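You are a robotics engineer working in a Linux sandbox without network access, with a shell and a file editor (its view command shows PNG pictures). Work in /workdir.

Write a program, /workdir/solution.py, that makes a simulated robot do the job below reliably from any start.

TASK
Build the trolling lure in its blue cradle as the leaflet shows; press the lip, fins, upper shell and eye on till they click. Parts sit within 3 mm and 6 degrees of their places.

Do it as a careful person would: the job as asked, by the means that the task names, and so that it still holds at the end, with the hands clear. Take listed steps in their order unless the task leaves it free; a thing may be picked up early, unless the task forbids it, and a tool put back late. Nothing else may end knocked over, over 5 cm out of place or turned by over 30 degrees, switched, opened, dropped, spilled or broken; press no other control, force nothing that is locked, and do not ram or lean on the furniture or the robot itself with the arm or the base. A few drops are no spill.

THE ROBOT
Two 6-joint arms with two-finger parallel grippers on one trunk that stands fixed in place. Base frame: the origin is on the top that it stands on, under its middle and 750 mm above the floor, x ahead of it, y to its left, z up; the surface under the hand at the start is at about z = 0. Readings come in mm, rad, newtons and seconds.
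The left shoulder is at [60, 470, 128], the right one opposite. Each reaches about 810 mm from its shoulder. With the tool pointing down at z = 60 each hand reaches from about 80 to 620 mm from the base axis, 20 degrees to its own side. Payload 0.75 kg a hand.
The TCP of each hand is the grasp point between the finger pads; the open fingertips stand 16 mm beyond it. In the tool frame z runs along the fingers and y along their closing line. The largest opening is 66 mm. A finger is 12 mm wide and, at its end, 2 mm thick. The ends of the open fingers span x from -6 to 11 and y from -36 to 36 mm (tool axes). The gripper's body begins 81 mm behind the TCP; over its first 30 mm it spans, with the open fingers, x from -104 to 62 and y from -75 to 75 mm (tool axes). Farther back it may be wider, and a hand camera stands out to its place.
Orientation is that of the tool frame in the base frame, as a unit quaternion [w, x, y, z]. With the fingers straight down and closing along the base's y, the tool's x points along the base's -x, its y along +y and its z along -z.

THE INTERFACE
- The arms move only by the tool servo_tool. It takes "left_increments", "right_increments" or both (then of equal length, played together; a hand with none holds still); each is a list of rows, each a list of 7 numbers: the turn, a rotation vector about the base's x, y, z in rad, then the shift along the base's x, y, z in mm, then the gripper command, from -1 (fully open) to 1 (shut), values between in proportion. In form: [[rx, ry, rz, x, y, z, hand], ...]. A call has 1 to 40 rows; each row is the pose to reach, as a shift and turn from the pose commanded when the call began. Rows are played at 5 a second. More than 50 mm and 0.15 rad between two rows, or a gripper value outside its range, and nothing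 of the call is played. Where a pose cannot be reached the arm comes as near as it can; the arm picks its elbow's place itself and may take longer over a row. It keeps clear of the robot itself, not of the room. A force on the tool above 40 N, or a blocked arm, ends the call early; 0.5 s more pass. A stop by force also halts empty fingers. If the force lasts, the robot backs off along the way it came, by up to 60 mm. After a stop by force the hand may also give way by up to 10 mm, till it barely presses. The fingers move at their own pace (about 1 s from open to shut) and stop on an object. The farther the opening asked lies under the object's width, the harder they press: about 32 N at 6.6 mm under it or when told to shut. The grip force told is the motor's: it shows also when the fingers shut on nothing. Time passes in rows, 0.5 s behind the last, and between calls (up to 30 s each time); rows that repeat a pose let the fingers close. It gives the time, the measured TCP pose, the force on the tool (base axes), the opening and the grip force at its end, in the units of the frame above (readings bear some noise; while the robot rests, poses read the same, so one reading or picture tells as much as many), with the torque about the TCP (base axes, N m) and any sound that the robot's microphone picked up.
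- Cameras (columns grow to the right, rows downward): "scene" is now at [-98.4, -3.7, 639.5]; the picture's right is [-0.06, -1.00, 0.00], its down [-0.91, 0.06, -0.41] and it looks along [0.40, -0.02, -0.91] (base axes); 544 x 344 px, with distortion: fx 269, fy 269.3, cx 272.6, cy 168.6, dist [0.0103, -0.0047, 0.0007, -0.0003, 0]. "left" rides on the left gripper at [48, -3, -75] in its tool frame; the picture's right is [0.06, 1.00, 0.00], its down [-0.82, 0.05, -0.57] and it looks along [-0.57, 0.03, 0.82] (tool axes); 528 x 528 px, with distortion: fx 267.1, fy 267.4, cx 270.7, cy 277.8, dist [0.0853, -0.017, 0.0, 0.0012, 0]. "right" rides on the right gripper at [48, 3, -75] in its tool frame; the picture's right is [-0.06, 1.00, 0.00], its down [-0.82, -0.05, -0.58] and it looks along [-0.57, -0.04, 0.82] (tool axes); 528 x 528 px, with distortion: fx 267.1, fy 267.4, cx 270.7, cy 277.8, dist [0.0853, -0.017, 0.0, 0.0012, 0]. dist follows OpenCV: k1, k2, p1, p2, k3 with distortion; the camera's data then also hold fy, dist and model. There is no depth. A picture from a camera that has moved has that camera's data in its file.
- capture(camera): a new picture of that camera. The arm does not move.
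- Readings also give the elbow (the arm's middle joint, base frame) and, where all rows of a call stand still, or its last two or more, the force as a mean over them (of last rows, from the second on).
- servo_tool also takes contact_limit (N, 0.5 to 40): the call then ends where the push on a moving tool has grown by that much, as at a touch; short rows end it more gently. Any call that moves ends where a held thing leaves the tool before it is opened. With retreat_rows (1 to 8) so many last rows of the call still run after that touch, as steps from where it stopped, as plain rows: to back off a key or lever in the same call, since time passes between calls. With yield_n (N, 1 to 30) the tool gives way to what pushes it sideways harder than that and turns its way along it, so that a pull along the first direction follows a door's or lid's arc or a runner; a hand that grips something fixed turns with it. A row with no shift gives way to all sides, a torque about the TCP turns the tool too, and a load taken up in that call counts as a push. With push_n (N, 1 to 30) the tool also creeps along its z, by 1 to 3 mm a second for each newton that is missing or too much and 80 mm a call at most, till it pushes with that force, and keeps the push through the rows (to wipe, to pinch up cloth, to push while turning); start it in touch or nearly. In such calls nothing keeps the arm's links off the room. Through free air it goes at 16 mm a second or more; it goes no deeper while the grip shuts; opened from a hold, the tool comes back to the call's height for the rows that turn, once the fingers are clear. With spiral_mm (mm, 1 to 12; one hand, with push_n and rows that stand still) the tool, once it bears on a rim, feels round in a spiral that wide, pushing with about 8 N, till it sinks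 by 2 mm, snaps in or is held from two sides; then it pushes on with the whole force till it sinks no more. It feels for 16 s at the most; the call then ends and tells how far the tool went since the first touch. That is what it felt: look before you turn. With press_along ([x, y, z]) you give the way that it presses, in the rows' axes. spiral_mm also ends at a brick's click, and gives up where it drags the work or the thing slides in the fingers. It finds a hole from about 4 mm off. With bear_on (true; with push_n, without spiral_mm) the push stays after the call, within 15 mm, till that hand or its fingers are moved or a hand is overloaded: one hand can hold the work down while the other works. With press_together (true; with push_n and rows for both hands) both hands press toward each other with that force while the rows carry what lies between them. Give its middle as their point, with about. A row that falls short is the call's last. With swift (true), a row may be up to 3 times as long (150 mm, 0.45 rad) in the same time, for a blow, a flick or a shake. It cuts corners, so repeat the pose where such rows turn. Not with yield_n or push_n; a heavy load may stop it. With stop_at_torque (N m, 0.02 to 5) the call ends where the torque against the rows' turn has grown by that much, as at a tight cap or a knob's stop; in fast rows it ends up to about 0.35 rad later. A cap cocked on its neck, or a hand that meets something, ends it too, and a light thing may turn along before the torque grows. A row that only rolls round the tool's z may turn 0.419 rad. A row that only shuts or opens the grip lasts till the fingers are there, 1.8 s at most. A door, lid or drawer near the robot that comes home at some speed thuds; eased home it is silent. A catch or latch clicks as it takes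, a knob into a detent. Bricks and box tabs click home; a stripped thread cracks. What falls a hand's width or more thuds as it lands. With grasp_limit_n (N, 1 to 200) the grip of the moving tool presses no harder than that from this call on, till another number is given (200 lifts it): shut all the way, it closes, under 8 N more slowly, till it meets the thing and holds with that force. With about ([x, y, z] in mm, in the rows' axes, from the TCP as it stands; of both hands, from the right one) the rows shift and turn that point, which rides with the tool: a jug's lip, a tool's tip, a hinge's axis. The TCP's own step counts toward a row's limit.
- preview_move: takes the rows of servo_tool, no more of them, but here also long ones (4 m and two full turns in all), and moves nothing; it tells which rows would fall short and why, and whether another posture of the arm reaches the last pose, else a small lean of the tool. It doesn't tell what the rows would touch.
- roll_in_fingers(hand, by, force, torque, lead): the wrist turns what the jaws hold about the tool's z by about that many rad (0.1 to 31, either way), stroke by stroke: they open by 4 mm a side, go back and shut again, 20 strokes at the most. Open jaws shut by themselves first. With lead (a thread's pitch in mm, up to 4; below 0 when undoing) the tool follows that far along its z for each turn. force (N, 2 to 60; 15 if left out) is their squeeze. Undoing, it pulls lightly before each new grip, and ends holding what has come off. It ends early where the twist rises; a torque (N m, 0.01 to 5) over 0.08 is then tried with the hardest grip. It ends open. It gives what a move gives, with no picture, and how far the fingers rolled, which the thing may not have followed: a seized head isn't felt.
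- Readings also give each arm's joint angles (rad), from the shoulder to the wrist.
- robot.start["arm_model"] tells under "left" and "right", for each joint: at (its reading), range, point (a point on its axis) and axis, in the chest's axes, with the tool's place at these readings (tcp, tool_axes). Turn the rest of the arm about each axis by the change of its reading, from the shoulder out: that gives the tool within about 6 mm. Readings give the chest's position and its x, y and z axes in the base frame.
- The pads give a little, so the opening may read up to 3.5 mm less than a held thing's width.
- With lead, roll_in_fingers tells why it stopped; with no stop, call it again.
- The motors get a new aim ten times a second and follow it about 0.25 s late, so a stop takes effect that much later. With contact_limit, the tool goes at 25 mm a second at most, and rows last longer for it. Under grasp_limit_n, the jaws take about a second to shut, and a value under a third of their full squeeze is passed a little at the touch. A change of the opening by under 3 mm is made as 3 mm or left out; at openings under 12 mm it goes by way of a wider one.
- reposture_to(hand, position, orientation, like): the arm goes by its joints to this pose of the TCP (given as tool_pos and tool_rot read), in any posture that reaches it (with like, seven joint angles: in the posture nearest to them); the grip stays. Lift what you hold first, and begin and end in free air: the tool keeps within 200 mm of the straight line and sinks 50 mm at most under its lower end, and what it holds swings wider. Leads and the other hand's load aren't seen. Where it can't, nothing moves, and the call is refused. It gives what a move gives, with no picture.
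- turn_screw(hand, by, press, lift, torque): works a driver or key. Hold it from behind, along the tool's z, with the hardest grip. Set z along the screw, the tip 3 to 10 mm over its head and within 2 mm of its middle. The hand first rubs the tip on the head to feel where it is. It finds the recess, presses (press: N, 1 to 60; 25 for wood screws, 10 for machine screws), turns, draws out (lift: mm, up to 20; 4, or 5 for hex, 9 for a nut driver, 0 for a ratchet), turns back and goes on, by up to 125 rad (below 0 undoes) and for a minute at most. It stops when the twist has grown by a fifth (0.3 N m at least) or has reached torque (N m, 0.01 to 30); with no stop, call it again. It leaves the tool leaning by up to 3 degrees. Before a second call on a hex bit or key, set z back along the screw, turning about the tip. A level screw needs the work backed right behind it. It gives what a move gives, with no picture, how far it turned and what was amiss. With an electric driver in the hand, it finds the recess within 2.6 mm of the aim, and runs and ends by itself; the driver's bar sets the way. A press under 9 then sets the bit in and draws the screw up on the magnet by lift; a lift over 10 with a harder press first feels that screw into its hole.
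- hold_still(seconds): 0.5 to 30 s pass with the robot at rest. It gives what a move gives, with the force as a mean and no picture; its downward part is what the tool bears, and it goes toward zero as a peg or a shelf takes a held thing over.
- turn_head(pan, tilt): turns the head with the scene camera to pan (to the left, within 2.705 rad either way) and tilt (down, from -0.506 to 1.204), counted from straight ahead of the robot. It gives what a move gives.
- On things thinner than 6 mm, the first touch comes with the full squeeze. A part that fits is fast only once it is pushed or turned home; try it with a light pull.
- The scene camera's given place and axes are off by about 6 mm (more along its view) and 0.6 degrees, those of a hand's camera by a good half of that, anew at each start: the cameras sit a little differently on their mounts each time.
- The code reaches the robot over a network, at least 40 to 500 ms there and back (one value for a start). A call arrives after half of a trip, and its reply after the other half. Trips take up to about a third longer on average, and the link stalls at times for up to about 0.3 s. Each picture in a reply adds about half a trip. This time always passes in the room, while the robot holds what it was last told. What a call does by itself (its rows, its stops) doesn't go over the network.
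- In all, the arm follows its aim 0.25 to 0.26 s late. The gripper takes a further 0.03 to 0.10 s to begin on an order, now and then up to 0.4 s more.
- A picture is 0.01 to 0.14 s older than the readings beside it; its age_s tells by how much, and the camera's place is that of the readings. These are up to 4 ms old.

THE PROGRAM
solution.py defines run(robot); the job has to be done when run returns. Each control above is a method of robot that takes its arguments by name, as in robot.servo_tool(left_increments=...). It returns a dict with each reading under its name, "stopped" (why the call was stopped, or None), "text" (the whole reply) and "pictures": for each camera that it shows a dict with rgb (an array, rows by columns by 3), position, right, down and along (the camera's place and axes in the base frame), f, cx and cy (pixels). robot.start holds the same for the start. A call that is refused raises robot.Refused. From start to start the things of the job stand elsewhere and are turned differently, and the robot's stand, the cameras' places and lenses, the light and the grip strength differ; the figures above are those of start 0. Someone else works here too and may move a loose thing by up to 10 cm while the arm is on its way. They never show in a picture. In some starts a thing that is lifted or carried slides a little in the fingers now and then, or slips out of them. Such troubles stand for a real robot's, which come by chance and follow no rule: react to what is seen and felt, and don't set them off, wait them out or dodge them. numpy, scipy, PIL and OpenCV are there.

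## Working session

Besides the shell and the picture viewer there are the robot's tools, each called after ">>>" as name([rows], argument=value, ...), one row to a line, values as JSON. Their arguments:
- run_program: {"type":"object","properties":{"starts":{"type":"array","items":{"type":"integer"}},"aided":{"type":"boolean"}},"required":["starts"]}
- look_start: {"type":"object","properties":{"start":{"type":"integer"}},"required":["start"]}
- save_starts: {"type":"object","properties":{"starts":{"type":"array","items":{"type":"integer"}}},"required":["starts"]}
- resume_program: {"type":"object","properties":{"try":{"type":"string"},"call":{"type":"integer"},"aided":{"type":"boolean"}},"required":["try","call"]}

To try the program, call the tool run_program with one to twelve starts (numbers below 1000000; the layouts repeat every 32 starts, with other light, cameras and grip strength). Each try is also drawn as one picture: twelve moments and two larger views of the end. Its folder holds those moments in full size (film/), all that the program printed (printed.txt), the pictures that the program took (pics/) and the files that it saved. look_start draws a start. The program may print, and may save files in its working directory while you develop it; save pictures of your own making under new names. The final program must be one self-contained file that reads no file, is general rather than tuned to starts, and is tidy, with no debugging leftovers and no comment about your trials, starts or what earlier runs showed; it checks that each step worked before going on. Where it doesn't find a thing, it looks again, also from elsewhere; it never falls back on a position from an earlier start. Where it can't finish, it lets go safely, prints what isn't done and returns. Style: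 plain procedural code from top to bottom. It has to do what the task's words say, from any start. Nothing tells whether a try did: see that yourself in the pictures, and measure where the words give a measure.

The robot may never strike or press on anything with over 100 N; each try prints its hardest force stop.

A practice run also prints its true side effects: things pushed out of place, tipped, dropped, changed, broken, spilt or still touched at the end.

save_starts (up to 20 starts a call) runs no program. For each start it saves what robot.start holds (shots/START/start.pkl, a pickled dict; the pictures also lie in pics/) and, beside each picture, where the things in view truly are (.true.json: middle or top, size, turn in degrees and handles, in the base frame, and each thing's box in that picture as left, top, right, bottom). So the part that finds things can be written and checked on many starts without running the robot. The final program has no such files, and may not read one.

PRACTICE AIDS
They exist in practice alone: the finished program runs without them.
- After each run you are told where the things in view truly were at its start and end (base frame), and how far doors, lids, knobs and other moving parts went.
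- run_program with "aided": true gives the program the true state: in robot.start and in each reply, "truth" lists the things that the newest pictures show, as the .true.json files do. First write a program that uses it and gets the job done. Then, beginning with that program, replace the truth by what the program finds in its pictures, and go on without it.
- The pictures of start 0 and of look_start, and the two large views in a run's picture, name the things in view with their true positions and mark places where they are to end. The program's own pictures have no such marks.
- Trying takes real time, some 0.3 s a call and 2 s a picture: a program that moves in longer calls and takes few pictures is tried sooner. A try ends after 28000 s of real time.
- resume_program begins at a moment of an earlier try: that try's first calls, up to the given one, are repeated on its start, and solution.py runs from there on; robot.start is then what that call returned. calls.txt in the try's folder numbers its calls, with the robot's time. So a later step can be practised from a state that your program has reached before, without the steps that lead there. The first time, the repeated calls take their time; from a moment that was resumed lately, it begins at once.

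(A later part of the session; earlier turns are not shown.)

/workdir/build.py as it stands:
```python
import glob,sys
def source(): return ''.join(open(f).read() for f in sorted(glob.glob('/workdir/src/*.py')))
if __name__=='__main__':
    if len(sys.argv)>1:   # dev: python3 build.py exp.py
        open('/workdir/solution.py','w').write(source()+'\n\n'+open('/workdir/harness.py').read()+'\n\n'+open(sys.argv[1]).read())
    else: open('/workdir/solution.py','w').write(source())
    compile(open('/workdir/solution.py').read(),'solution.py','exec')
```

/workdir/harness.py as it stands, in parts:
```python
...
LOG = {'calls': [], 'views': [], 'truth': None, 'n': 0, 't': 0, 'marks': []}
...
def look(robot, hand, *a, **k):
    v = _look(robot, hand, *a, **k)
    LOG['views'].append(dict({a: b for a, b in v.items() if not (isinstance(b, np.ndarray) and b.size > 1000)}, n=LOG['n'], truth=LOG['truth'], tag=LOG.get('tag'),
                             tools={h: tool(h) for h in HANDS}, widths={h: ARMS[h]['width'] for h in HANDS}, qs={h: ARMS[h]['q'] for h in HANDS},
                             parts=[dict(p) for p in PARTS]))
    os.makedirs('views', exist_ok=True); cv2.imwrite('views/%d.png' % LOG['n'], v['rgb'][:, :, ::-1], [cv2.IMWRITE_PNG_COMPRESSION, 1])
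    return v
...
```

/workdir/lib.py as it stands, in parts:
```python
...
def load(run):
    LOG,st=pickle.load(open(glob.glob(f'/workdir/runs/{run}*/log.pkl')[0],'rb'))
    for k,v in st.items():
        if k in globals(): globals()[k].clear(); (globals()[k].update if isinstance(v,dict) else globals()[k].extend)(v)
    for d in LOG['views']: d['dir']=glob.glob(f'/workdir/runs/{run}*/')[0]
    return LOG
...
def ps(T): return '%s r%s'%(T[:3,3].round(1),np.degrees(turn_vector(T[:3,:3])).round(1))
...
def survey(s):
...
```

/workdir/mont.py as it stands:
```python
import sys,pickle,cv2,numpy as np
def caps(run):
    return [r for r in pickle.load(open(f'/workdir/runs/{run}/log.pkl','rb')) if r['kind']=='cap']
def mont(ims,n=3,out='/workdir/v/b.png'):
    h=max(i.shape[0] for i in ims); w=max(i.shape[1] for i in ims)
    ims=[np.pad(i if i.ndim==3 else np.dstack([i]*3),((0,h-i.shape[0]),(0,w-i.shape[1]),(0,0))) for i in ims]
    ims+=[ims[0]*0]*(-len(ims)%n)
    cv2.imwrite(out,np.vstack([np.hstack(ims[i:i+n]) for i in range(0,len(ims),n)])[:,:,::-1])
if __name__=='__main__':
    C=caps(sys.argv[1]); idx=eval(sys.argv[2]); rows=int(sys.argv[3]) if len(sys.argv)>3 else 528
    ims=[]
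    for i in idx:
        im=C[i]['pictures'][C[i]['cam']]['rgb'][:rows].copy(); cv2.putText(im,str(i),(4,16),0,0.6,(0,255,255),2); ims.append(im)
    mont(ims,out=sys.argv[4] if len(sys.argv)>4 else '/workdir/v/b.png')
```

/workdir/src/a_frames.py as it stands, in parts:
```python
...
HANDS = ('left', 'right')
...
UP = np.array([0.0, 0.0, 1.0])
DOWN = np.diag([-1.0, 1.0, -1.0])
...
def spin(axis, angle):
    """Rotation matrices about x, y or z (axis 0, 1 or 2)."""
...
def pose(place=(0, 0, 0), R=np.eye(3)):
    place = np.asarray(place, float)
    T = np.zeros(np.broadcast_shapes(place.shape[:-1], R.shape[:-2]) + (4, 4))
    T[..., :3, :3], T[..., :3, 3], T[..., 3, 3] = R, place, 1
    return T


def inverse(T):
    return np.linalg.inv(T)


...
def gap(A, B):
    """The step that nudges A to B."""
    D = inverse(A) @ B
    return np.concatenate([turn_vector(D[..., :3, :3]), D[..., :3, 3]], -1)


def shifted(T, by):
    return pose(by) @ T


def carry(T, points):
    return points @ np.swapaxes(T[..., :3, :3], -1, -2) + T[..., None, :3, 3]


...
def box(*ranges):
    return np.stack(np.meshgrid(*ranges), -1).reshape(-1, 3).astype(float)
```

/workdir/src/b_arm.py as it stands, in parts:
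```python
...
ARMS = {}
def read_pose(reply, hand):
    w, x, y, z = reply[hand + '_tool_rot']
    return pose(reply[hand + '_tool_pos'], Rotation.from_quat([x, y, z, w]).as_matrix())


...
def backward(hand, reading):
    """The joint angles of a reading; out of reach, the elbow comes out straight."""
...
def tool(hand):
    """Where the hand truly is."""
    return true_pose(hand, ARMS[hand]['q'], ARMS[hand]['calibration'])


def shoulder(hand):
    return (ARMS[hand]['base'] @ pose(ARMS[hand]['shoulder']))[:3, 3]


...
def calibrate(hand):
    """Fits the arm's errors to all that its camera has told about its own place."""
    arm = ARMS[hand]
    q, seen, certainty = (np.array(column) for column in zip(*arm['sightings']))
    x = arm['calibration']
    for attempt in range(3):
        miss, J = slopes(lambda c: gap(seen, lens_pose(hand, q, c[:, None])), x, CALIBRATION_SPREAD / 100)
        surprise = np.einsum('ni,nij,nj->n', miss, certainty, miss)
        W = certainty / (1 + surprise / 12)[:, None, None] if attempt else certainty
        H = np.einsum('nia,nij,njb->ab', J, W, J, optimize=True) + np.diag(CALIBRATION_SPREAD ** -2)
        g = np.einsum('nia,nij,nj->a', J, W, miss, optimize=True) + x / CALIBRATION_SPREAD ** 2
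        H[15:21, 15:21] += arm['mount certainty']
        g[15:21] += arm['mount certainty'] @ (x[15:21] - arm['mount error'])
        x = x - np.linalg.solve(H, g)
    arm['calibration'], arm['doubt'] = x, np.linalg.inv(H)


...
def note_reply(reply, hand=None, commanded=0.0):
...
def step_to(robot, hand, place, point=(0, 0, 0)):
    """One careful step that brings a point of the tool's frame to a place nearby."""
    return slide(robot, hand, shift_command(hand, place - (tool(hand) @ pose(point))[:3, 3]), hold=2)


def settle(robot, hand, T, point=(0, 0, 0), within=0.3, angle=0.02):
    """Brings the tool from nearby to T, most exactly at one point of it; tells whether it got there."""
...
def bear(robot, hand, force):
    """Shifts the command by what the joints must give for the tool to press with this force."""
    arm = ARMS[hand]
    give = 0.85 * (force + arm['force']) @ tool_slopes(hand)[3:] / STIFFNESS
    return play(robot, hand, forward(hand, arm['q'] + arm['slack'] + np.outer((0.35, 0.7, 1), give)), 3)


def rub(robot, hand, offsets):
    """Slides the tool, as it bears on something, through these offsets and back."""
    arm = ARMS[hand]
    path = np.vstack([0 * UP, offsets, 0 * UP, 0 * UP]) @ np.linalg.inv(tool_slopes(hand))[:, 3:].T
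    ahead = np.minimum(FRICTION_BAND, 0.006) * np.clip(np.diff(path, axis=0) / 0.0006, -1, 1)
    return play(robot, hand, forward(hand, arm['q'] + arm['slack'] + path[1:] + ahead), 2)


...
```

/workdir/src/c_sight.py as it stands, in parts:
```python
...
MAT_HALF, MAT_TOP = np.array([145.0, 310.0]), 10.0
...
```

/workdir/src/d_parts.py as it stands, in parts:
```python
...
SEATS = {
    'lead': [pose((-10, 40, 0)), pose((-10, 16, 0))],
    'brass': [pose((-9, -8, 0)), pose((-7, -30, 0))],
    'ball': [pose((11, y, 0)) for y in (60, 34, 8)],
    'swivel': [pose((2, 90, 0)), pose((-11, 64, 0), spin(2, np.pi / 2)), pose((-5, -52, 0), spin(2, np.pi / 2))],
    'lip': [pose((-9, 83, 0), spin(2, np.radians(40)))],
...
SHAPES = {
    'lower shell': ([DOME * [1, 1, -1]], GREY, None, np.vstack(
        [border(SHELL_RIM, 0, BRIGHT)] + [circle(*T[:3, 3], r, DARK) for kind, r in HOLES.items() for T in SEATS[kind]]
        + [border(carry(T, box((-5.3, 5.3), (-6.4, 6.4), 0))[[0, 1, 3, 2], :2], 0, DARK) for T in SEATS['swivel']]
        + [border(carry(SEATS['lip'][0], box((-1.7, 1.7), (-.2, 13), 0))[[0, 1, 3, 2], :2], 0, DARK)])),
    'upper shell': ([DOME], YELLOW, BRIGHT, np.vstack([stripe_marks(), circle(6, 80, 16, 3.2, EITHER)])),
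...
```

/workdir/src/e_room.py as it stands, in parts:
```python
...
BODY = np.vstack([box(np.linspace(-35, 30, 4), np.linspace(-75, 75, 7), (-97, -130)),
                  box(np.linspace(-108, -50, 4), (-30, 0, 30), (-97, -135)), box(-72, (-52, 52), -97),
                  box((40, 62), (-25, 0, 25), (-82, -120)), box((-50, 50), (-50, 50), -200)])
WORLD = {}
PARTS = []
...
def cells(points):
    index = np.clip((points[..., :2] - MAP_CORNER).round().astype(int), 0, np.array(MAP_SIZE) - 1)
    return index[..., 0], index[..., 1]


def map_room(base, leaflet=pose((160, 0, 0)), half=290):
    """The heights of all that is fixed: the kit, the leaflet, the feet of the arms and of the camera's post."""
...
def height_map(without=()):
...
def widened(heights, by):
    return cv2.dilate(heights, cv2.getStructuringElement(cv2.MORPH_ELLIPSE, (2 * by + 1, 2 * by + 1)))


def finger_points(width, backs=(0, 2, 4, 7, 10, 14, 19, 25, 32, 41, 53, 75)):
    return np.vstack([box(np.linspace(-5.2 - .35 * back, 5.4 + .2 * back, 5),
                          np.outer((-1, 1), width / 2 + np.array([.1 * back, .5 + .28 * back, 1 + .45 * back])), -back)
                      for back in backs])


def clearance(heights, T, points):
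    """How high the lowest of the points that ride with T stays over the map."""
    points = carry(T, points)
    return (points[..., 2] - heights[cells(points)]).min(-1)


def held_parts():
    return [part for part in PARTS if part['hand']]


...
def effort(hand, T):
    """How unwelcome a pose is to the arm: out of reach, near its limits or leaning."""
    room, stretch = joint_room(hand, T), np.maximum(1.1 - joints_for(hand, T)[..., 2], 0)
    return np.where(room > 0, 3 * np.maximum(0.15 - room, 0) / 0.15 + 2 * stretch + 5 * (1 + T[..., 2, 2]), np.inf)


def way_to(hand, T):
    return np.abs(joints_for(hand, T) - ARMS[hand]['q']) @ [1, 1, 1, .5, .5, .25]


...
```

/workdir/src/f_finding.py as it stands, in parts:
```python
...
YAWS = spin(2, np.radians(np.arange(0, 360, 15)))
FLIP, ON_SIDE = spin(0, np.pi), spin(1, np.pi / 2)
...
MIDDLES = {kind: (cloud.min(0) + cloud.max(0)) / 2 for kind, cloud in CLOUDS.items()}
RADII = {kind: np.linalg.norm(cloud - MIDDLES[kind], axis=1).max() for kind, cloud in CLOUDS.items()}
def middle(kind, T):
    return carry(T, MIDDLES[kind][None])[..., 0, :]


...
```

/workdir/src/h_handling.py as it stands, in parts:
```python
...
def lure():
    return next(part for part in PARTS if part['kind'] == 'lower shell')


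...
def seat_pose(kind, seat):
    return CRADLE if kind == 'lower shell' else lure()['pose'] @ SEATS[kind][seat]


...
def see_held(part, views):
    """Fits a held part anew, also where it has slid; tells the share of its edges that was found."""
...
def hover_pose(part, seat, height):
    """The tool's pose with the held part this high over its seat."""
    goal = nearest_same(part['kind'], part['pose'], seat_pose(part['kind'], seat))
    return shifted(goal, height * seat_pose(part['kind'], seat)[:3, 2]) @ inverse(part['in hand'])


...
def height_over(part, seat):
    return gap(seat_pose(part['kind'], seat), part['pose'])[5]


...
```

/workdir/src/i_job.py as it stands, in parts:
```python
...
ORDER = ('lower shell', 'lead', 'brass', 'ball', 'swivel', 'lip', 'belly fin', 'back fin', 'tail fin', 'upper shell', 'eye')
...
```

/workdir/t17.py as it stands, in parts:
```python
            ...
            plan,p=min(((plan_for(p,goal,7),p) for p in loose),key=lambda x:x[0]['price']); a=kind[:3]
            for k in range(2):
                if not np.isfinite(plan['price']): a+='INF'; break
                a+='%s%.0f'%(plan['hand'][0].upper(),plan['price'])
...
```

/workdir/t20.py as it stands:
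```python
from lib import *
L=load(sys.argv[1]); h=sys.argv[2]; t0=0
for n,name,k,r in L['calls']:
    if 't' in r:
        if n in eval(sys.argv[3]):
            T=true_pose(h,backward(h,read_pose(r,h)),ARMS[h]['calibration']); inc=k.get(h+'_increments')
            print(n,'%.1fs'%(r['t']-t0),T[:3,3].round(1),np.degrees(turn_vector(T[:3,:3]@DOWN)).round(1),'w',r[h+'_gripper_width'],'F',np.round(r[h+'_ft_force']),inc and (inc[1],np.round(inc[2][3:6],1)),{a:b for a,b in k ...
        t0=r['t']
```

```bash
cd /workdir; awk '/===== eye/,0' runs/021_start36/trace.txt | cut -c1-140 | head -24; echo; grep -h -A6 'press 8 ' runs/021_start37/trace.txt | grep -E 'press|reply' | cut -c1-80 | head -22
```

```text
392 ===== eye 0
392 plan right eye@[ 90.1 -288.9 19. ] s0.84 1.86
398 confirm eye@[ 90.1 -288.9 19. ] s0.84 eye@[ 90.2 -288.9 18.5] s0.82 [ 90. -289. 15.2] r[-0.9 0.2 0. ]
406 at right [-0.3 0. -0.3] r[-0.4 -0.4 -0.1] lean 10 1.68
408 lifted 12.20
412 watch left 15818 239 [-0.13 -0.85 -0.51] -0.08
415 lure [-72. 1.2 44.5] r[ 0.2 -2.8 0.2] 0.52
415 held [-0.1 0. -0.9] r[-0.1 -1. 0.1] 0.67
415 miss [-1. -0.7 1.3] r[ 0.3 -0.8 0. ]
425 lure [-72. 1.1 44.5] r[ 0.1 -2.9 0.2] 0.50
425 held [-0.4 -0.1 0.1] r[-0.5 -2.2 -0. ] 0.65
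425 miss [0.3 0.4 1.5] r[-1.9 -0.7 -0. ]
426 low [-0.22 0.2 5.94] 2.80
427 low [-0.22 0.76 5.92] 6.20
432 watch left 0 239 [-0.13 -0.86 -0.5 ] -0.02
434 lure [-71.9 1.3 44.6] r[ 0.1 -3.6 0.3] 0.52
434 held [-0.1 0.1 0.3] r[-0.2 -0.9 0.2] 0.62
434 miss [ -0.1 1.4 -10.4] r[-0.8 -0.7 -0. ]
440 lure [-71.9 1.2 44.7] r[ 0.2 -3.3 0.2] 0.52
440 held [-0.1 0. -0.1] r[-0.5 0. 0.2] 0.71
440 miss [ 0.2 -0.5 -0. ] r[-0.3 -0.9 -0. ]
441 low [-0.14 0.29 5.52] 2.60
442 low [0.06 0.55 5.4 ] 11.30
447 watch left 0 239 [-0.13 -0.86 -0.49] 0.01

216 press 8 [-85.22 91.83 46.23] [ 1. -7. 12.]
217 reply snap
217 press 14 [-85.25 91.86 44.82] [ 3. -13. 15.]
218 press 19 [-85.5 92. 44.35] [ 1. -12. 24.]
219 press 24 [-85.53 92.07 44.24] [ 2. -12. 35.]
220 reply STOP the force on the tool passed i
220 press 29 [-85.39 92.05 44.45] [-1. 1. 4.]
259 press 8 [-76.89 -71.26 45.66] [ 2. 5. 16.]
260 reply snap
260 press 14 [-76.6 -71.8 44.47] [ 2. 10. 18.]
261 press 19 [-76.58 -72.01 44.31] [ 2. 12. 24.]
262 press 24 [-76.69 -72.01 44.52] [ 3. 14. 30.]
263 press 29 [-76.73 -72.26 44.43] [ 2. 15. 36.]
305 press 8 [-58.2 -22.66 44.97] [ 1. 5. 21.]
306 reply snap
306 press 14 [-58.2 -22.22 44.17] [ 2. 7. 29.]
307 press 19 [-58.17 -22.28 44.07] [ 1. 5. 38.]
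308 reply STOP the force on the tool passed i pop
308 press 24 [-58.27 -22.05 44.37] [-0. -0. 4.]
310 reply snap
353 press 8 [-72.13 -90.57 44.74] [ 0. 1. 25.]
354 press 14 [-72.03 -90.62 44.74] [ 2. 2. 35.]
```

```bash
cd /workdir; cat >> harness.py <<'E'
def restore_at(robot, run, n):
    L, st = pickle.load(open('/workdir/runs/%s/log.pkl' % run, 'rb'))
    for k, v in st.items(): globals()[k].clear(); (globals()[k].update if isinstance(v, dict) else globals()[k].extend)(v)
    PARTS[:] = [d for d in L['views'] if d['n'] <= n][-1]['parts']
    LOG['n'], LOG['offset'] = n, L.get('offset')
    r = [c[3] for c in L['calls'] if c[0] <= n and 't' in c[3]][-1]
    for h in HANDS:
        inc = [c[2][h + '_increments'] for c in L['calls'] if c[0] <= n and h + '_increments' in c[2]][-1]
        ARMS[h].update(grip=inc[2][6], slack=np.zeros(6), q=backward(h, read_pose(r, h)))
    WORLD.setdefault('clicks', 0)
    note_reply(r)
E
cat > exp.py <<'E'
def experiment(robot):
    restore_at(robot, '021_start36', 425)
    part = held_parts()[0]; hand = part['hand']; kind = part['kind']; goal = seat_pose(kind, 0); point = part['in hand'][:3, 3]
    T0 = hover_pose(part, 0, 9)
    def st(w): print(w, gap(goal, part['pose'])[3:].round(1), ARMS[hand]['force'].round(0), end=' | ')
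    for method in ('rub', 'spiral'):
        for off in ((0, 0), (1.3, 0), (0, 1.3), (-1.3, 0), (0, -1.3)):
            t0 = LOG['t']; print('\n', method, off, end=' ')
            settle(robot, hand, shifted(T0, (*off, 0)), point, 0.35, 1)
            for height in (5.8, 3.5):
                step_to(robot, hand, goal[:3, 3] + height * goal[:3, 2] + (*off, 0), point)
            st('low')
            if method == 'rub':
                for radius in (0.7, 1.3, 1.9, 2.5):
                    if height_over(part, 0) < 3: break
                    bear(robot, hand, -6 * UP); st('b')
                    a = np.linspace(0, 2.5 * np.pi, 25)
                    rub(robot, hand, radius * np.minimum(a / 1.5, 1)[:, None] * np.c_[np.cos(a), np.sin(a), 0 * a]); st('r')
            else:
                r = robot.servo_tool(**{hand + '_increments': [[0] * 6 + [1]] * 3}, push_n=6, spiral_mm=3, press_along=[0, 0, -1])
                note_reply(r); st('s'); print(' '.join(l for l in r['text'].split('\n') if not l.startswith(('left', 'right', 'chest', 'head', 't:', 'truth')))[:260], end='')
            bear(robot, hand, 0 * UP)
            step_to(robot, hand, (tool(hand) @ pose(point))[:3, 3] + 6 * UP, point)
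            print('t%.0f' % (LOG['t'] - t0), end='')
            see_held(part, [look(robot, h) for h in HANDS])
E
python3 build.py exp.py
```

```text
(no output)
```

>>> resume_program(try="021_start36", call=425, aided=true)

```text
start 36: the program ran to its end; ended at 1097 s after 143 calls; force stops 3, the hardest at 41 N; side effects: lure eye is still touched; picture: runs/022_start36/film.png
truly, at the start (base frame, mm): lower lure shell middle [318.0, 129.0, 24.0], turned -90.0 degrees; lead ballast weight middle [300.0, 257.0, 21.0], turned 109.0 degrees; lead ballast weight middle [138.0, 299.0, 21.0], turned -150.0 degrees; brass ballast weight middle [197.0, 195.0, 20.0], turned 141.0 degrees; brass ballast weight middle [81.0, 162.0, 20.0], turned -64.0 degrees; rattle ball middle [270.0, 148.0, 16.0], turned -160.0 degrees; rattle ball middle [371.0, -59.0, 6.0], turned -145.0 degrees; hook swivel middle [240.0, 88.0, 23.0], turned -90.0 degrees; hook swivel middle [240.0, 26.0, 23.0], turned -90.0 degrees; hook swivel middle [240.0, -36.0, 23.0], turned -90.0 degrees; diving lip middle [246.0, -133.0, 31.0], turned -130.0 degrees; tail fin middle [137.0, -259.0, 14.0], turned -82.0 degrees; back fin middle [237.0, -316.0, 9.0], turned -174.0 degrees; belly fin middle [66.0, -97.0, 9.0], turned -144.0 degrees; upper lure shell middle [318.0, -140.0, 30.0], turned -90.0 degrees; lure eye middle [308.0, -289.0, 17.0], turned -43.0 degrees
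truly, at the end (base frame, mm): lower lure shell middle [145.0, 5.0, 39.0], turned -89.0 degrees; lead ballast weight middle [300.0, 257.0, 21.0], turned 109.0 degrees; lead ballast weight middle [138.0, 299.0, 21.0], turned -150.0 degrees; brass ballast weight middle [197.0, 195.0, 20.0], turned 141.0 degrees; brass ballast weight middle [81.0, 162.0, 20.0], turned -64.0 degrees; rattle ball middle [203.0, 166.0, 16.0], turned 151.0 degrees; rattle ball middle [270.0, 148.0, 16.0], turned -160.0 degrees; hook swivel middle [240.0, 88.0, 23.0], turned -90.0 degrees; hook swivel middle [240.0, 26.0, 23.0], turned -90.0 degrees; hook swivel middle [240.0, -36.0, 23.0], turned -90.0 degrees; diving lip middle [120.0, 106.0, 55.0], turned -90.0 degrees; tail fin middle [147.0, -109.0, 44.0], turned -89.0 degrees; back fin middle [174.0, -22.0, 46.0], turned -89.0 degrees; belly fin middle [128.0, -77.0, 46.0], turned -89.0 degrees; upper lure shell middle [147.0, 4.0, 58.0], turned -89.0 degrees; lure eye middle [151.0, 84.0, 73.0], turned -134.0 degrees
  1.7  6.1] [0. 4. 0.] | b [-0.4  2.4  5.9] [1. 2. 1.] | r [-0.8  2.6  6.3] [1. 3. 2.] | b [-0.7  3.1  6. ] [-1. -1.  4.] | r [-0.5  3.1  6. ] [0. 1. 5.] | b [-0.5  3.2  6. ] [-1. -3.  4.] | r [-0.1  4.6  5.8] [0. 4. 8.] | t778
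 rub (1.3, 0) low [1.6 1.1 6.1] [0. 6. 4.] | b [2.  3.8 6.2] [1. 6. 2.] | r [0.8 2.9 7. ] [0. 5. 1.] | b [0.8 4.2 7.1] [1. 4. 0.] | r [-0.9  4.9  9.8] [-1.  3.  1.] | b [-2.1  5.4  7.2] [2. 2. 1.] | r [-3.2  5.8  6.3] [-1.  1.  3.] | b [-3.3  5.7  6.3] [1. 2. 5.] | r [-4.5  6.1  6.2] [ 1.  4. 10.] | t45
 rub (0, 1.3) low [1.2 1.7 6.7] [2. 6. 3.] | b [2.  3.2 6.7] [1. 4. 1.] | r [2.  3.3 7.1] [-1.  2. -0.] | b [2.  3.5 6.6] [2. 2. 4.] | r [-0.7  3.6  6.5] [0. 3. 3.] | b [-0.6  3.8  6.5] [1. 1. 7.] | r [-0.6  4.1  6.5] [0. 2. 4.] | b [-0.6  4.1  6.5] [ 0. -1.  6.] | r [-0.1  5.5  6.5] [-0.  0.  8.] | t43
 rub (-1.3, 0) low [-1.2 -0.   4.2] [1. 6. 1.] | b [-1.2  0.8  4. ] [1. 4. 1.] | r [-2.   0.4  2.1] [ 0.  1. -0.] | t27
 rub (0, -1.3) low [ 0.1 -1.5  6.3] [1. 4. 5.] | b [ 0.2 -1.3  6.3] [1. 4. 2.] | r [-0.1  0.3  7.7] [ 1.  0. -1.] | b [ 0.  -0.9  6.4] [0. 4. 8.] | r [ 0.1 -1.4  6.3] [-1.  0.  5.] | b [ 0.  -1.5  6.3] [1. 2. 5.] | r [-0.1 -1.6  6.3] [0. 0. 5.] | b [-0.  -1.4  6.2] [0. 2. 9.] | r [ 0.3 -1.9  6.3] [-1. -2.  9.] | t46
 spiral (0, 0) low [-1.2  0.6  5.6] [-1.  4.  6.] | s [-0.7  0.6  1.5] [-2. -5.  3.] | the right tool went since the first touch: [0.2, 0.0, -4.3] stops so far: 3, the hardest at 41 Nt33
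 spiral (1.3, 0) low [1.  0.3 4.6] [-0.  6.  2.] | s [2.2 3.3 1.5] [-5. -1. 13.] | the right tool went since the first touch: [2.8, 2.4, 0.4] stops so far: 3, the hardest at 41 Nt27
 spiral (0, 1.3) low [-0.1  2.2  5.8] [1. 4. 6.] | s [-1.1  1.2  1.8] [-0. -2.  1.] | the right tool went since the first touch: [-1.2, -1.6, -4.1] stops so far: 3, the hardest at 41 N stopped in row 3 (right hand): it sank and bears again, or is held from two sides; the commanded pose is now the measured onet30
 spiral (-1.3, 0) low [-1.3  0.5  4.2] [2. 7. 2.] | s [0.7 1.1 1.9] [-2. 12.  8.] | the right tool went since the first touch: [2.4, -0.2, 0.3] stops so far: 3, the hardest at 41 Nt37
 spiral (0, -1.3) low [ 0.1 -1.5  6.7] [0. 1. 5.] | s [-0.9  3.8  2.8] [-1. -4.  4.] | the right tool went since the first touch: [-0.9, 4.9, -4.1] stops so far: 3, the hardest at 41 N stopped in row 3 (right hand): it sank and bears again, or is held from two sides; the commanded pose is now the measured onet31calls 568 pics 20 sim t 1097 real 766 cpu 5
```

```bash
cd /workdir; cat runs/022_start36/trace.txt | cut -c1-120 | tail -24; head -c 300 runs/022_start36/printed.txt; python3 - <<'E'
exec(open('lib.py').read())
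L=load('022_start36'); off=np.array([218,0,0])
for d in L['views'][1::2]:
    print(d['n'],[(np.array(t['centre'])-off,t['yaw'],t['tilt']) for t in d['truth'] if 'upper lure' in t['name'] or 'eye' in t['name']])
E
python3 t20.py 022_start36 right "range(505,570)" | grep -B1 -A2 spiral | cut -c1-150
```

```text
441 held [-0.4 -0. -0.1] r[-0.2 -2.2 0.1] 0.66
457 held [-0.1 0.1 -0.4] r[ 0. -1.3 0.1] 0.62
472 held [ 0.2 -0.2 0.2] r[-0.2 -0.3 0. ] 0.66
488 held [ 0.1 -0. 0.1] r[ 0.3 0.7 -0.2] 0.65
505 held [ 0.3 0.1 -0.3] r[0.1 1. 0. ] 0.73
514 reply [0.2, 0.0, -4.3]
518 held [-0.1 -0. -0.1] r[-0.6 1. 0.2] 0.60
522 reply [2.8, 2.4, 0.4]
526 held [-0.4 0.3 -0.3] r[-0. 0.5 -0. ] 0.55
534 reply stopped in row 3 (right hand): it sank and bears again, or is held from two [-1.2, -1.6, -4.1]
538 held [ 0.5 -0.1 -0.2] r[-0. 2. -0.1] 0.62
549 reply [2.4, -0.2, 0.3]
553 held [-0.4 -0.1 -0.1] r[0. 0.8 0.1] 0.52
564 reply stopped in row 3 (right hand): it sank and bears again, or is held from two [-0.9, 4.9, -4.1]
568 held [ 0.2 0.2 -0. ] r[-0.1 0.8 -0.1] 0.52

 rub (0, 0) low [-0.  -0.1  5.9] [0. 6. 4.] | b [0.1 1.7 5.9] [1. 3. 2.] | r [-0.5  1.7  6.1] [0. 4. 0.] | b [-0.4  2.4  5.9] [1. 2. 1.] | r [-0.8  2.6  6.3] [1. 3. 2.] | b [-0.7  3.1  6. ] [-1. -1.  4.] | r [-0.5  3.1  6. ] [0. 1. 5.] | b [-0.5  3.2  6. ] [-1. -3.  4.] | r [-0.1  4.6  5.8] [0. 4. 441 [(array([-72.,   1.,  54.]), -90.0, 0), (array([-66.,  87.,  72.]), -137.0, 1)]
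457 [(array([-72.,   1.,  54.]), -90.0, 0), (array([-70.,  90.,  79.]), -136.0, 2)]
472 [(array([-72.,   2.,  54.]), -90.0, 0), (array([-67.,  85.,  75.]), -136.0, 3)]
488 [(array([-72.,   1.,  54.]), -90.0, 0), (array([-68.,  81.,  70.]), -136.0, 3)]
505 [(array([-72.,   2.,  54.]), -90.0, 0), (array([-66.,  79.,  75.]), -136.0, 3)]
518 [(array([-72.,   0.,  56.]), -90.0, 2), (array([-66.,  80.,  68.]), -136.0, 4)]
526 [(array([-72.,   1.,  54.]), -90.0, 0), (array([-64.,  87.,  71.]), -136.0, 8)]
538 [(array([-72.,   1.,  56.]), -89.0, 2), (array([-68.,  80.,  69.]), -136.0, 4)]
553 [(array([-72.,   2.,  54.]), -90.0, 0), (array([-65.,  83.,  71.]), -135.0, 6)]
568 [(array([-71.,   4.,  58.]), -89.0, 5), (array([-67.,  84.,  73.]), -134.0, 6)]
513 1.5s [-66.6  82.6  67.5] [ 12.2 -11.9  74.7] w 12.2 F [-1.  4.  6.] (4, array([ 2.7, -0.7, -3.1])) 
514 16.9s [-66.   82.6  63.3] [ 12.7 -12.4  76. ] w 12.2 F [-2. -5.  3.] (3, array([0, 0, 0])) {'push_n': 6, 'spiral_mm': 3, 'press_along': [0, 0, -1]
515 1.9s [-66.   82.6  63.5] [ 12.7 -12.1  75. ] w 12.2 F [-0.  0.  2.] (6, array([-4.2, -0.8,  1.6])) 
516 1.7s [-66.1  82.2  68. ] [ 12.3 -11.7  74.9] w 12.2 F [-2. -2. -1.] (5, array([1.5, 1.4, 9.5])) 
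--
521 1.6s [-64.4  82.2  66.3] [ 12.5 -11.6  74.9] w 12.2 F [-0.  6.  2.] (4, array([-0.6, -0.2, -4.3])) 
522 17.7s [-63.2  85.2  63.2] [ 13.2 -11.7  76.2] w 12.2 F [-5. -1. 13.] (3, array([0, 0, 0])) {'push_n': 6, 'spiral_mm': 3, 'press_along': [0, 0, -1]
523 1.9s [-63.8  85.8  63.4] [ 13.5 -11.5  75.1] w 12.2 F [ 0. -2.  4.] (6, array([-10.6,   6. ,  18.1])) 
524 1.7s [-63.3  88.3  70.5] [ 13.6 -11.8  75.3] w 12.2 F [-1. -4. -1.] (5, array([0.5, 3.1, 7.9])) 
--
533 1.6s [-65.3  83.7  67. ] [ 14.  -12.1  75.2] w 12.2 F [1. 4. 6.] (4, array([-2.7,  0.1, -5.3])) 
534 14.5s [-66.2  82.7  63. ] [ 15.3 -13.7  75.2] w 12.2 F [-0. -2.  1.] (3, array([0, 0, 0])) {'push_n': 6, 'spiral_mm': 3, 'press_along': [0, 0, -1]
535 1.8s [-66.4  82.7  63.2] [ 15.3 -13.6  75.2] w 12.2 F [-0. -2. -1.] (6, array([-0.5, -0.7, -0. ])) 
536 1.7s [-67.1  82.1  68.3] [ 14.9 -13.   75.3] w 12.2 F [-2. -2. -2.] (5, array([-0.4,  1.4, 10.9])) 
--
548 1.5s [-66.4  82.5  65.4] [ 15.5 -13.6  75.2] w 12.2 F [2. 7. 2.] (4, array([-0.2, -0.6, -4.9])) 
549 17.7s [-64.4  83.1  63.1] [ 17.  -13.9  74.6] w 12.5 F [-2. 12.  8.] (3, array([0, 0, 0])) {'push_n': 6, 'spiral_mm': 3, 'press_along': [0, 0, -1]
550 2.0s [-64.8  84.1  63.7] [ 17.4 -14.2  75.6] w 12.5 F [ 0.  2. -1.] (6, array([-8. , 11. , 17.1])) 
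551 1.7s [-64.9  85.3  69.9] [ 17.2 -13.8  75.6] w 12.5 F [-1. -1. -3.] (5, array([ 0.1,  0.7, 11.9])) 
--
563 1.5s [-65.2  80.3  67.7] [ 18.2 -15.1  75.4] w 12.5 F [0. 1. 5.] (4, array([-1.9, -0.1, -5.2])) 
564 11.8s [-66.2  85.5  63.8] [ 18.7 -16.3  75.4] w 12.2 F [-1. -4.  4.] (3, array([0, 0, 0])) {'push_n': 6, 'spiral_mm': 3, 'press_along': [0, 0, -1]
565 1.9s [-66.3  84.9  63.9] [ 18.7 -16.1  75.5] w 12.2 F [ 0. -2. -0.] (6, array([-0.1, -0.3,  3.5])) 
566 1.7s [-66.2  86.4  72.1] [ 18.3 -15.8  75.5] w 12.2 F [-2. -4. -2.] (5, array([ 1. ,  3.2, 10.6])) 
```

```bash
cd /workdir; cat > src/g_grasps.py <<'E'


# ---------------------------------------------------------------- choosing a grasp

def grasps(width, contact, yaws, depths, leans=np.arange(-50, 51, 10), price=0.0):
    """Rows of a tool pose in a part's frame, the part's width there and a price. The fingers close level
    through a point, lean about their closing line and end so far past the point, which may lie
    toward their lower corner."""
    return [(pose(contact, spin(2, np.radians(yaw)) @ spin(1, np.radians(lean)) @ DOWN) @ pose((aside, 0, depth)),
             width, price + 1.2 * rank + 0.4 * abs(aside))
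            for rank, depth in enumerate(depths) for yaw in yaws for lean in leans
            for aside in {0, 2.5 * np.sign(np.sin(np.radians(2 * lean)).round(3)) * (width < 20)}]


def from_below(rows):
    return [(pose(R=spin(1, np.pi)) @ T, width, price) for T, width, price in rows]


ALONG_X, ALONG_Y, ANY_WAY, UPRIGHT = (90, 270), (0, 180), (0,), (-10, 0, 10)
GRASPS = {
    'lower shell': grasps(54, (0, 8, 0), ALONG_X, (6,), UPRIGHT) + grasps(54, (0, 37, 0), ALONG_X, (6,), UPRIGHT, 1),
    'upper shell': grasps(54, (0, 30, 5), ALONG_X, (3, 1.5), (-20, *UPRIGHT, 20)),
    'lead': grasps(13, (0, 0, 6.5), ANY_WAY, (3.5, 1.5)), 'brass': grasps(11, (0, 0, 6), ANY_WAY, (3.5, 1.5)),
    'ball': grasps(12, (0, 0, 0), ANY_WAY, (2.5, 1)), 'swivel': grasps(10, (0, 0, 0), ALONG_X, (2, 0.8)),
    'lip': grasps(3, (0, 5, 4.5), ALONG_X, (2.5, 1)), 'eye': grasps(14, (0, 0, 3), ANY_WAY, (1.8, 0.5)),
    'belly fin': grasps(9, (0, 0, 4), ALONG_Y, (2, 0.8)), 'back fin': grasps(9, (0, 0, 4), ALONG_Y, (2, 0.8)),
    'tail fin': grasps(9, (0, 0, 4), ALONG_X, (2, 0.8))}
# Grasps that only serve to turn a part over or to stand it up.
TURNING = {'belly fin': from_below(GRASPS['belly fin']), 'back fin': from_below(GRASPS['back fin']),
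           'lead': grasps(13, (0, 0, 3), ANY_WAY, (2.5,), (-90, -70, -60, 60, 70, 90)),
           'brass': grasps(11, (0, 0, 3), ANY_WAY, (2.5,), (-90, -70, -60, 60, 70, 90)),
           'eye': grasps(14, (0, 0, 3), ANY_WAY, (2.5, 1), np.arange(60, 301, 10)),
           'lip': [(pose((0, 24.75, 0), spin(2, yaw) @ spin(1, lean) @ DOWN) @ pose((5.3 * np.sign(lean), 0, 1.4)), 49.5, 0)
                   for yaw in (0, np.pi) for lean in np.radians((-50, -40, 40, 50))]}
# The turns that leave a part looking the same.
OVER = np.array([np.eye(3), spin(1, np.pi)])
SAME = {kind: pose(R=turns) for kinds, turns in (
    (SHAPES, OVER[:1]), (('swivel', 'lip', 'tail fin'), OVER), (('lead', 'brass'), np.vstack([YAWS, YAWS @ FLIP])),
    (('eye',), YAWS), (('ball',), np.vstack([YAWS @ spin(0, roll) for roll in (0, -.2, .2)]))) for kind in kinds}
# How high over its seat a part meets the lure, and how high it may be when the fingers let go.
ENTRY = {'lower shell': 14, 'upper shell': 11, 'lead': 11, 'brass': 10, 'ball': 6.5, 'swivel': 5, 'lip': 7.5, 'eye': 6,
         'belly fin': 6, 'back fin': 6, 'tail fin': 6}
RELEASE = dict(dict.fromkeys(SHAPES, 0.7), lead=2.5, brass=2.5, ball=4, swivel=2.4)
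# How much wider than a part the fingers stand when they go round it, and when they leave it.
PLAY, LEAVE = 9, 5


def room_without(part):
    """The height map less this part, widened by several margins."""
    heights = height_map([part])
    return {by: widened(heights, by) for by in (0, 1, 3, 6, 10)}


def strain(hand, T, width, play, room):
    """How unwelcome poses are to the arm, and for what stands near the fingers."""
    cost = np.maximum(effort(hand, T), effort(hand, shifted(T, 25 * UP)))
    usable = np.isfinite(cost) & (T[..., 2, 2] < -0.55)
    fingers = carry(T[usable], np.vstack([finger_points(width - 2), finger_points(width + play)]))
    index = cells(fingers)
    prices = np.where(clearance(room[10], T[usable], BODY) > 6, 0, np.inf)
    for by, least, price in ((0, -1, 1000), (0, 0.2, 10), (1, 0.2, 3), (3, 0.2, 2), (6, 0.2, 0.7)):
        prices += price * ((fingers[..., 2] - room[by][index]).min(-1) < least)
    cost[usable] += prices
    return np.where(usable & (cost < 1000), cost, np.inf)


def picks(hand, part, poses, width, room):
    """The lowest prices of taking the part with each of these grasps, and the tool's poses for it."""
    T = part['pose'] @ SAME[part['kind']][:, None] @ poses
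    prices = strain(hand, T, width, PLAY, room) + 0.1 * way_to(hand, T)
    for failed in WORLD['failed grasps']:
        prices += 3 * (np.linalg.norm(T[..., :3, :] - failed[:3], axis=-2) < [.3, .3, .3, 8]).all(-1)
    return prices.min(0), T[prices.argmin(0), np.arange(len(poses))]


def fittings(hand, kind, goal, poses, width, room):
    """The prices of these grasps at a goal and the tool's poses, for each way that the part may lie there."""
    T = shifted(goal, RELEASE[kind] * UP) @ SAME[kind][:, None] @ poses
    return strain(hand, T, width, LEAVE, room) + 0.6 * np.abs(T[..., 1, 1]), T


def direct_plan(hand, part, goal, room):
    """The best way for a hand to take the part straight to its goal."""
    poses, widths, prices = (np.array(column) for column in zip(*GRASPS[part['kind']]))
    more, T = picks(hand, part, poses, widths[0], room)
    prices = prices + more + fittings(hand, part['kind'], goal, poses, widths[0], room)[0].min(0)
    return {'price': prices.min(), 'hand': hand, 'tool': T[prices.argmin()], 'width': widths[0], 'rest': None}


def free_spots(part, hands, heights):
    """A few places on the mat with room for the part, which these hands reach with ease."""
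    spots = box(np.arange(-130, 131, 8), np.arange(-290, 291, 8), MAT_TOP)
    level = cv2.distanceTransform((heights == MAT_TOP).astype(np.uint8), cv2.DIST_L2, 5)[cells(spots)]
    cost = (np.maximum(min(RADII[part['kind']], 30) + 22 - level, 0) * 12
            + np.linalg.norm(spots - part['pose'][:3, 3], axis=1) / 5
            + sum(np.maximum(np.abs(np.linalg.norm(spots - shoulder(hand), axis=1) - 410) - 70, 0) for hand in hands))
    best = []
    for _ in range(3):
        best.append(spots[cost.argmin()])
        cost[np.linalg.norm(spots - best[-1], axis=1) < 45] = np.inf
    return best


def set_on(kind, spot, R):
    """The poses of a part, turned like this, with its middle over a spot and its lowest point just above it."""
    T = pose(spot - R @ MIDDLES[kind], R)
    T[..., 2, 3] = spot[2] + 0.5 - (R[..., 2, :] @ np.vstack(SHAPES[kind][0]).T).min(-1)
    return T


def tilt_of(kind, R):
    """How far a part that is turned like this is from lying as it does in the lure."""
    upright = (R[..., 2, :] @ SAME[kind][:, :3, 2].T).max(-1)
    return np.arccos(np.clip(upright, -1, 1)) * (kind != 'ball')


LEVEL_TURNS = (YAWS[:, None] @ spin(1, np.radians(np.arange(-50, 51, 10))) @ DOWN).reshape(-1, 3, 3)


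def best_rest(hand, part, in_hand, width, spots, room):
    """The price of the best way to set down a part that is held like this, and the part's pose there."""
    kind = part['kind']
    R = LEVEL_TURNS @ in_hand[:3, :3]
    tilt = tilt_of(kind, R)
    R, tilt = R[tilt < tilt.min() + 0.4], tilt[tilt < tilt.min() + 0.4]
    rests = np.array([set_on(kind, spot, R) for spot in spots])
    prices = strain(hand, rests @ inverse(in_hand), width, LEAVE, room) + 14 * tilt + 0.3 * np.arange(len(spots))[:, None]
    return prices.min(), rests.reshape(-1, 4, 4)[prices.argmin()]


def relay_plan(hand, part, goal, room):
    """The best way for a hand to set the part down again, better placed and turned for its way to the goal."""
    placer = min(HANDS, key=lambda side: np.linalg.norm(goal[:3, 3] - shoulder(side)))
    spots, plans = free_spots(part, (hand, placer), room[0]), [{'price': np.inf}]
    for rows in filter(None, (GRASPS[part['kind']], TURNING.get(part['kind']))):
        poses, widths, prices = (np.array(column) for column in zip(*rows))
        more, T = picks(hand, part, poses, widths[0], room)
        prices, leans = prices + more, np.arctan2(poses[:, 2, 0], -poses[:, 2, 2]).round(2)
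        for lean in np.unique(leans[np.isfinite(prices)]):
            best = np.where(leans == lean, prices, np.inf).argmin()
            price, rest = best_rest(hand, part, inverse(T[best]) @ part['pose'], widths[0], spots, room)
            plans.append({'price': prices[best] + price, 'hand': hand, 'tool': T[best], 'width': widths[0], 'rest': rest})
    return min(plans, key=lambda plan: plan['price'])


def plan_for(part, goal, patience, hands=HANDS):
    """The best direct plan, or the best one by way of the mat if that is cheaper by more than the patience."""
    room = room_without(part)
    plans = [direct_plan(hand, part, goal, room) for hand in hands]
    if min(plan['price'] for plan in plans) > patience:
        relays = [relay_plan(hand, part, goal, room) for hand in hands]
        plans += [dict(plan, price=plan['price'] + patience) for plan in relays]
    return min(plans, key=lambda plan: plan['price'])
E
sed -i "s/^WORLD = {}/WORLD = {'clicks': 0, 'failed grasps': []}/" src/e_room.py
sed -i "s/globals()\[k\].clear(); (globals()\[k\].update if isinstance(v,dict) else globals()\[k\].extend)(v)/globals()[k].clear(); (globals()[k].update if isinstance(v,dict) else globals()[k].extend)(v)\n    WORLD.setdefault('clicks',0); WORLD.setdefault('failed grasps',[])/" lib.py
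python3 - <<'E'
s=open('t17.py').read()
s=s.replace("a+='INF'; break","a+='INF%s'%middle(kind,p['pose']).round(); break").replace("range(2)","range(3)")
open('t17.py','w').write(s)
E
python3 t17.py "range(32,40)" > v/o1.txt & python3 t17.py "range(40,48)" > v/o2.txt; wait; cat v/o1.txt v/o2.txt
```

```text
32 lowL1 leaL0 leaL0 braL0 braL1 balL0 balL1 balR1 swiL2 swiR3 swiR6 lip-- belR38(168>100)R1 bacR1 taiR0 uppR0 eyeR1 5s
33 lowL1 leaL0 lea-- braL0 braL0 balL0 balL1 balL4 swiL1 swiL3 swiL3 lip-- belR1 bacR1 taiR0 uppR1 eyeR3 3s
34 lowL1 leaL0 leaL0 braL0 braL0 balL0 balL1 balL1 swiL1 swiL3 swiR3 lipR3 belR1 bacR1 taiR0 uppR0 eyeR1 4s
35 lowL1 leaL0 lea-- braL0 braL0 balL0 balL1 balL0 swiL1 swiL4 swiL9 lipR4 belR1 bacR1 taiR0 uppR1 eyeR2 4s
36 lowL1 leaL0 leaL0 braL0 braL0 balL0 balL1 balR3 swiL2 swiL5 swiL9 lipR3 belR4 bacR1 taiR0 uppR0 eyeR1 5s
37 lowL1 leaL0 leaL0 braL0 braL0 balL0 balL1 balL6 swiL2 swiL5 swiL8 lip-- belR1 bacR1 taiR1 uppR1 eyeL1 4s
38 lowL1 leaL0 leaL0 braR0 braL1 balL0 balR1 balL2 swiR2 swiL8 swiR9 lip-- belR1 bacR2 taiR1 uppR0 eyeR1 5s
39 lowL1 leaL0 leaL0 braL0 braL15(88>19)L0 balL0 balL1 balL1 swiL0 swiL3 swiL9 lip-- belR1 bacR2 taiR0 uppR2 eyeR4 4s
40 lowL3 leaR0 leaL1 braL1 braL6 balL1 balL2 balL3 swiR1 swiR9 swiR19 lip-- belR1 bacR1 taiR0 uppR0 eyeR0 5s
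41 lowL1 leaL0 leaL0 braL0 braL19(89>40)L0 balL0 balL1 balL2 swiL1 swiL3 swiL8 lipL4 belR1 bacR1 taiR1 uppR1 eyeR3 5s
42 lowL1 leaL0 leaL5 braL0 braL0 balL0 balL1 balINF[ -19. -249.   15.] swiL1 swiL6 swiL19 lipR3 belR1 bacR2 taiR1 uppR0 eyeR2 5s
43 lowL3 leaL1 leaL1 braL1 braL2 balL2 balL3 bal-- swiR2 swiR4 swiR19 lipR2 belR1 bacR1 taiR1 uppR0 eyeR0 3s
44 lowL1 leaL0 leaL4 braL1 braL1 balL0 balR1 balL2 swiR2 swiL9 swiR19 lip-- belR1 bacR1 taiR0 uppR0 eyeR1 5s
45 lowL1 leaL0 leaL0 braL0 braL0 balL0 balL1 bal-- swiL2 swiL3 swiL9 lip-- belR1 bacR1 taiR0 uppR0 eyeR2 3s
46 lowL1 leaL0 leaL0 braL0 braL0 balL0 balL1 balL6 swiL2 swiL3 swiL9 lipR3 belR1 bacR1 taiR0 uppR0 eyeR2 5s
47 lowL1 leaL0 lea-- braL0 braL0 balL0 balL1 balL0 swiL2 swiL3 swiL5 lipL3 belR1 bacR1 taiR0 uppR1 eyeR3 4s
```

```bash
cd /workdir; cat > t33.py <<'E'
exec(open('lib.py').read())
CR=pose((-72,1.9,44.2))
V,th=survey(42); print([c for k,c,t in th if k=='ball'])
for s in (44,36):
    L=load('01[67]_start%d'%s); parts,leaf=pickle.load(open('v/parts%d.pkl'%s,'rb')); PARTS[:]=parts
    map_room(ARMS['left']['base'],*([leaf@pose((-4,0,0)),225] if leaf is not None else []))
    for kind in ORDER[:4]:
        for seat,p in enumerate([p for p in PARTS if p['kind']==kind]): p['pose']=CR@(SEATS[kind][seat] if kind in SEATS else pose()); p['seat']=seat
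    poses, widths, prices = (np.array(column) for column in zip(*GRASPS['swivel']))
    for i,p in enumerate([p for p in PARTS if p['kind']=='swivel']):
        room=room_without(p); print(ps(p['pose']))
        for h in HANDS:
            a=picks(h,p,poses,10,room)[0]+prices; b=fittings(h,'swivel',CR@SEATS['swivel'][i],poses,10,room)[0].min(0)+prices
            print(h,'pick',a.min().round(1),'fit',b.min().round(1),'both',(a+b-prices).min().round(1),shoulder(h))
E
python3 t33.py
```

```text
[array([ 15., 329.,   6.]), array([ 47., 164.,  16.]), array([341., 186.,   6.])]
[ 22.  -23.9  22.5] r[  4.5   3.8 179.7]
left pick 4.2 fit 0.0 both 4.5 [-260.88  517.35  128.  ]
right pick 1.5 fit 0.9 both 2.4 [-252.71 -422.62  128.  ]
[ 22.  100.   22.3] r[  10.8   -4.7 -179.5]
left pick 7.2 fit 1.3 both 8.5 [-260.88  517.35  128.  ]
right pick 9.2 fit 1.6 both 10.8 [-252.71 -422.62  128.  ]
[22.  38.  22.2] r[-12.8   4.8 179.5]
left pick 17.4 fit 6.2 both inf [-260.88  517.35  128.  ]
right pick 17.3 fit 1.3 both 18.7 [-252.71 -422.62  128.  ]
[ 22.  -23.9  22.6] r[  3.9   3.8 179.7]
left pick 1.8 fit 0.0 both 1.8 [-159.   463.9  128.3]
right pick 1.5 fit 1.9 both 3.6 [-159.  -476.1  128.3]
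[ 22.  100.   22.2] r[-11.1   3.9 179.5]
left pick 7.1 fit 1.3 both 8.4 [-159.   463.9  128.3]
right pick 18.4 fit 2.0 both 20.4 [-159.  -476.1  128.3]
[22.1 38.1 22.4] r[ -7.7   4.1 179.6]
left pick 4.2 fit 1.7 both 5.9 [-159.   463.9  128.3]
right pick 4.9 fit 1.3 both 6.2 [-159.  -476.1  128.3]
```

```bash
cd /workdir; python3 - <<'E'
exec(open('lib.py').read())
for s in range(16):
    T=json.load(open(glob.glob('shots/%d/**/*scene*.true.json'%s,recursive=True)[0])); T=T if isinstance(T,list) else T.get('things',T)
    off=np.array([t for t in T if t['name']=='upper lure shell'][0]['centre'])-[100,-140,30]
    print(s,' '.join('%s%s/%d/%d'%(t['name'].split()[-1][:3],(np.array(t['centre'])-off).astype(int),t['yaw'],t['tilt']) for t in T if t['name'] in('hook swivel','diving lip','lure eye')))
E
```

```text
0 swi[22 88 23]/-90/0 swi[22 26 23]/-90/0 swi[ 22 -36  23]/-90/0 lip[ -13 -170   26]/158/4
1 swi[22 88 23]/-90/0 swi[22 26 23]/-90/0 swi[ 22 -36  23]/-90/0 lip[ -10 -157   26]/103/4
2 swi[22 88 23]/-90/0 swi[22 26 23]/-90/0 swi[ 22 -36  23]/-90/0 lip[  28 -133   31]/-130/0 eye[  45 -290   17]/-125/0
3 swi[22 88 23]/-90/0 swi[22 26 23]/-90/0 swi[ 22 -36  23]/-90/0 lip[  28 -133   31]/-130/0
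4 swi[22 88 23]/-90/0 swi[22 26 23]/-90/0 swi[ 22 -36  23]/-90/0 lip[  28 -133   31]/-130/0 eye[  90 -289   17]/-43/0
5 swi[22 88 23]/-90/0 swi[22 26 23]/-90/0 swi[ 22 -36  23]/-90/0 lip[  28 -133   31]/-130/0
6 swi[22 88 23]/-90/0 swi[22 26 23]/-90/0 swi[ 22 -36  23]/-90/0 lip[   9 -177   26]/-15/4 eye[  -5 -253   17]/45/0
7 swi[22 88 23]/-90/0 swi[22 26 23]/-90/0 swi[ 22 -36  23]/-90/0 lip[ -20 -210   26]/107/4
8 swi[22 88 23]/-90/0 swi[22 26 23]/-90/0 swi[ 22 -36  23]/-90/0 lip[  14 -120   29]/-94/2
9 swi[22 88 23]/-90/0 swi[22 26 23]/-90/0 swi[ 22 -36  23]/-90/0 lip[   5 -170   26]/72/4
10 swi[22 88 23]/-90/0 swi[22 26 23]/-90/0 swi[ 22 -36  23]/-90/0 lip[  -6 -227   26]/-165/4
11 swi[22 88 23]/-90/0 swi[22 26 23]/-90/0 swi[ 22 -36  23]/-90/0 lip[  10 -150   26]/-151/4 eye[  17 -271   17]/50/0
12 swi[22 88 23]/-90/0 swi[22 26 23]/-90/0 swi[ 22 -36  23]/-90/0 lip[  28 -133   31]/-130/0
13 swi[22 88 23]/-90/0 swi[22 26 23]/-90/0 swi[ 22 -36  23]/-90/0 lip[ 10 -87  12]/9/90 eye[  -1 -349    7]/-123/0
14 swi[22 88 23]/-90/0 swi[22 26 23]/-90/0 swi[ 22 -36  23]/-90/0 lip[  29 -142   26]/141/4 eye[  52 -333    7]/124/0
15 swi[22 88 23]/-90/0 swi[22 26 23]/-90/0 swi[ 22 -36  23]/-90/0 lip[  28 -133   31]/-130/0
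```

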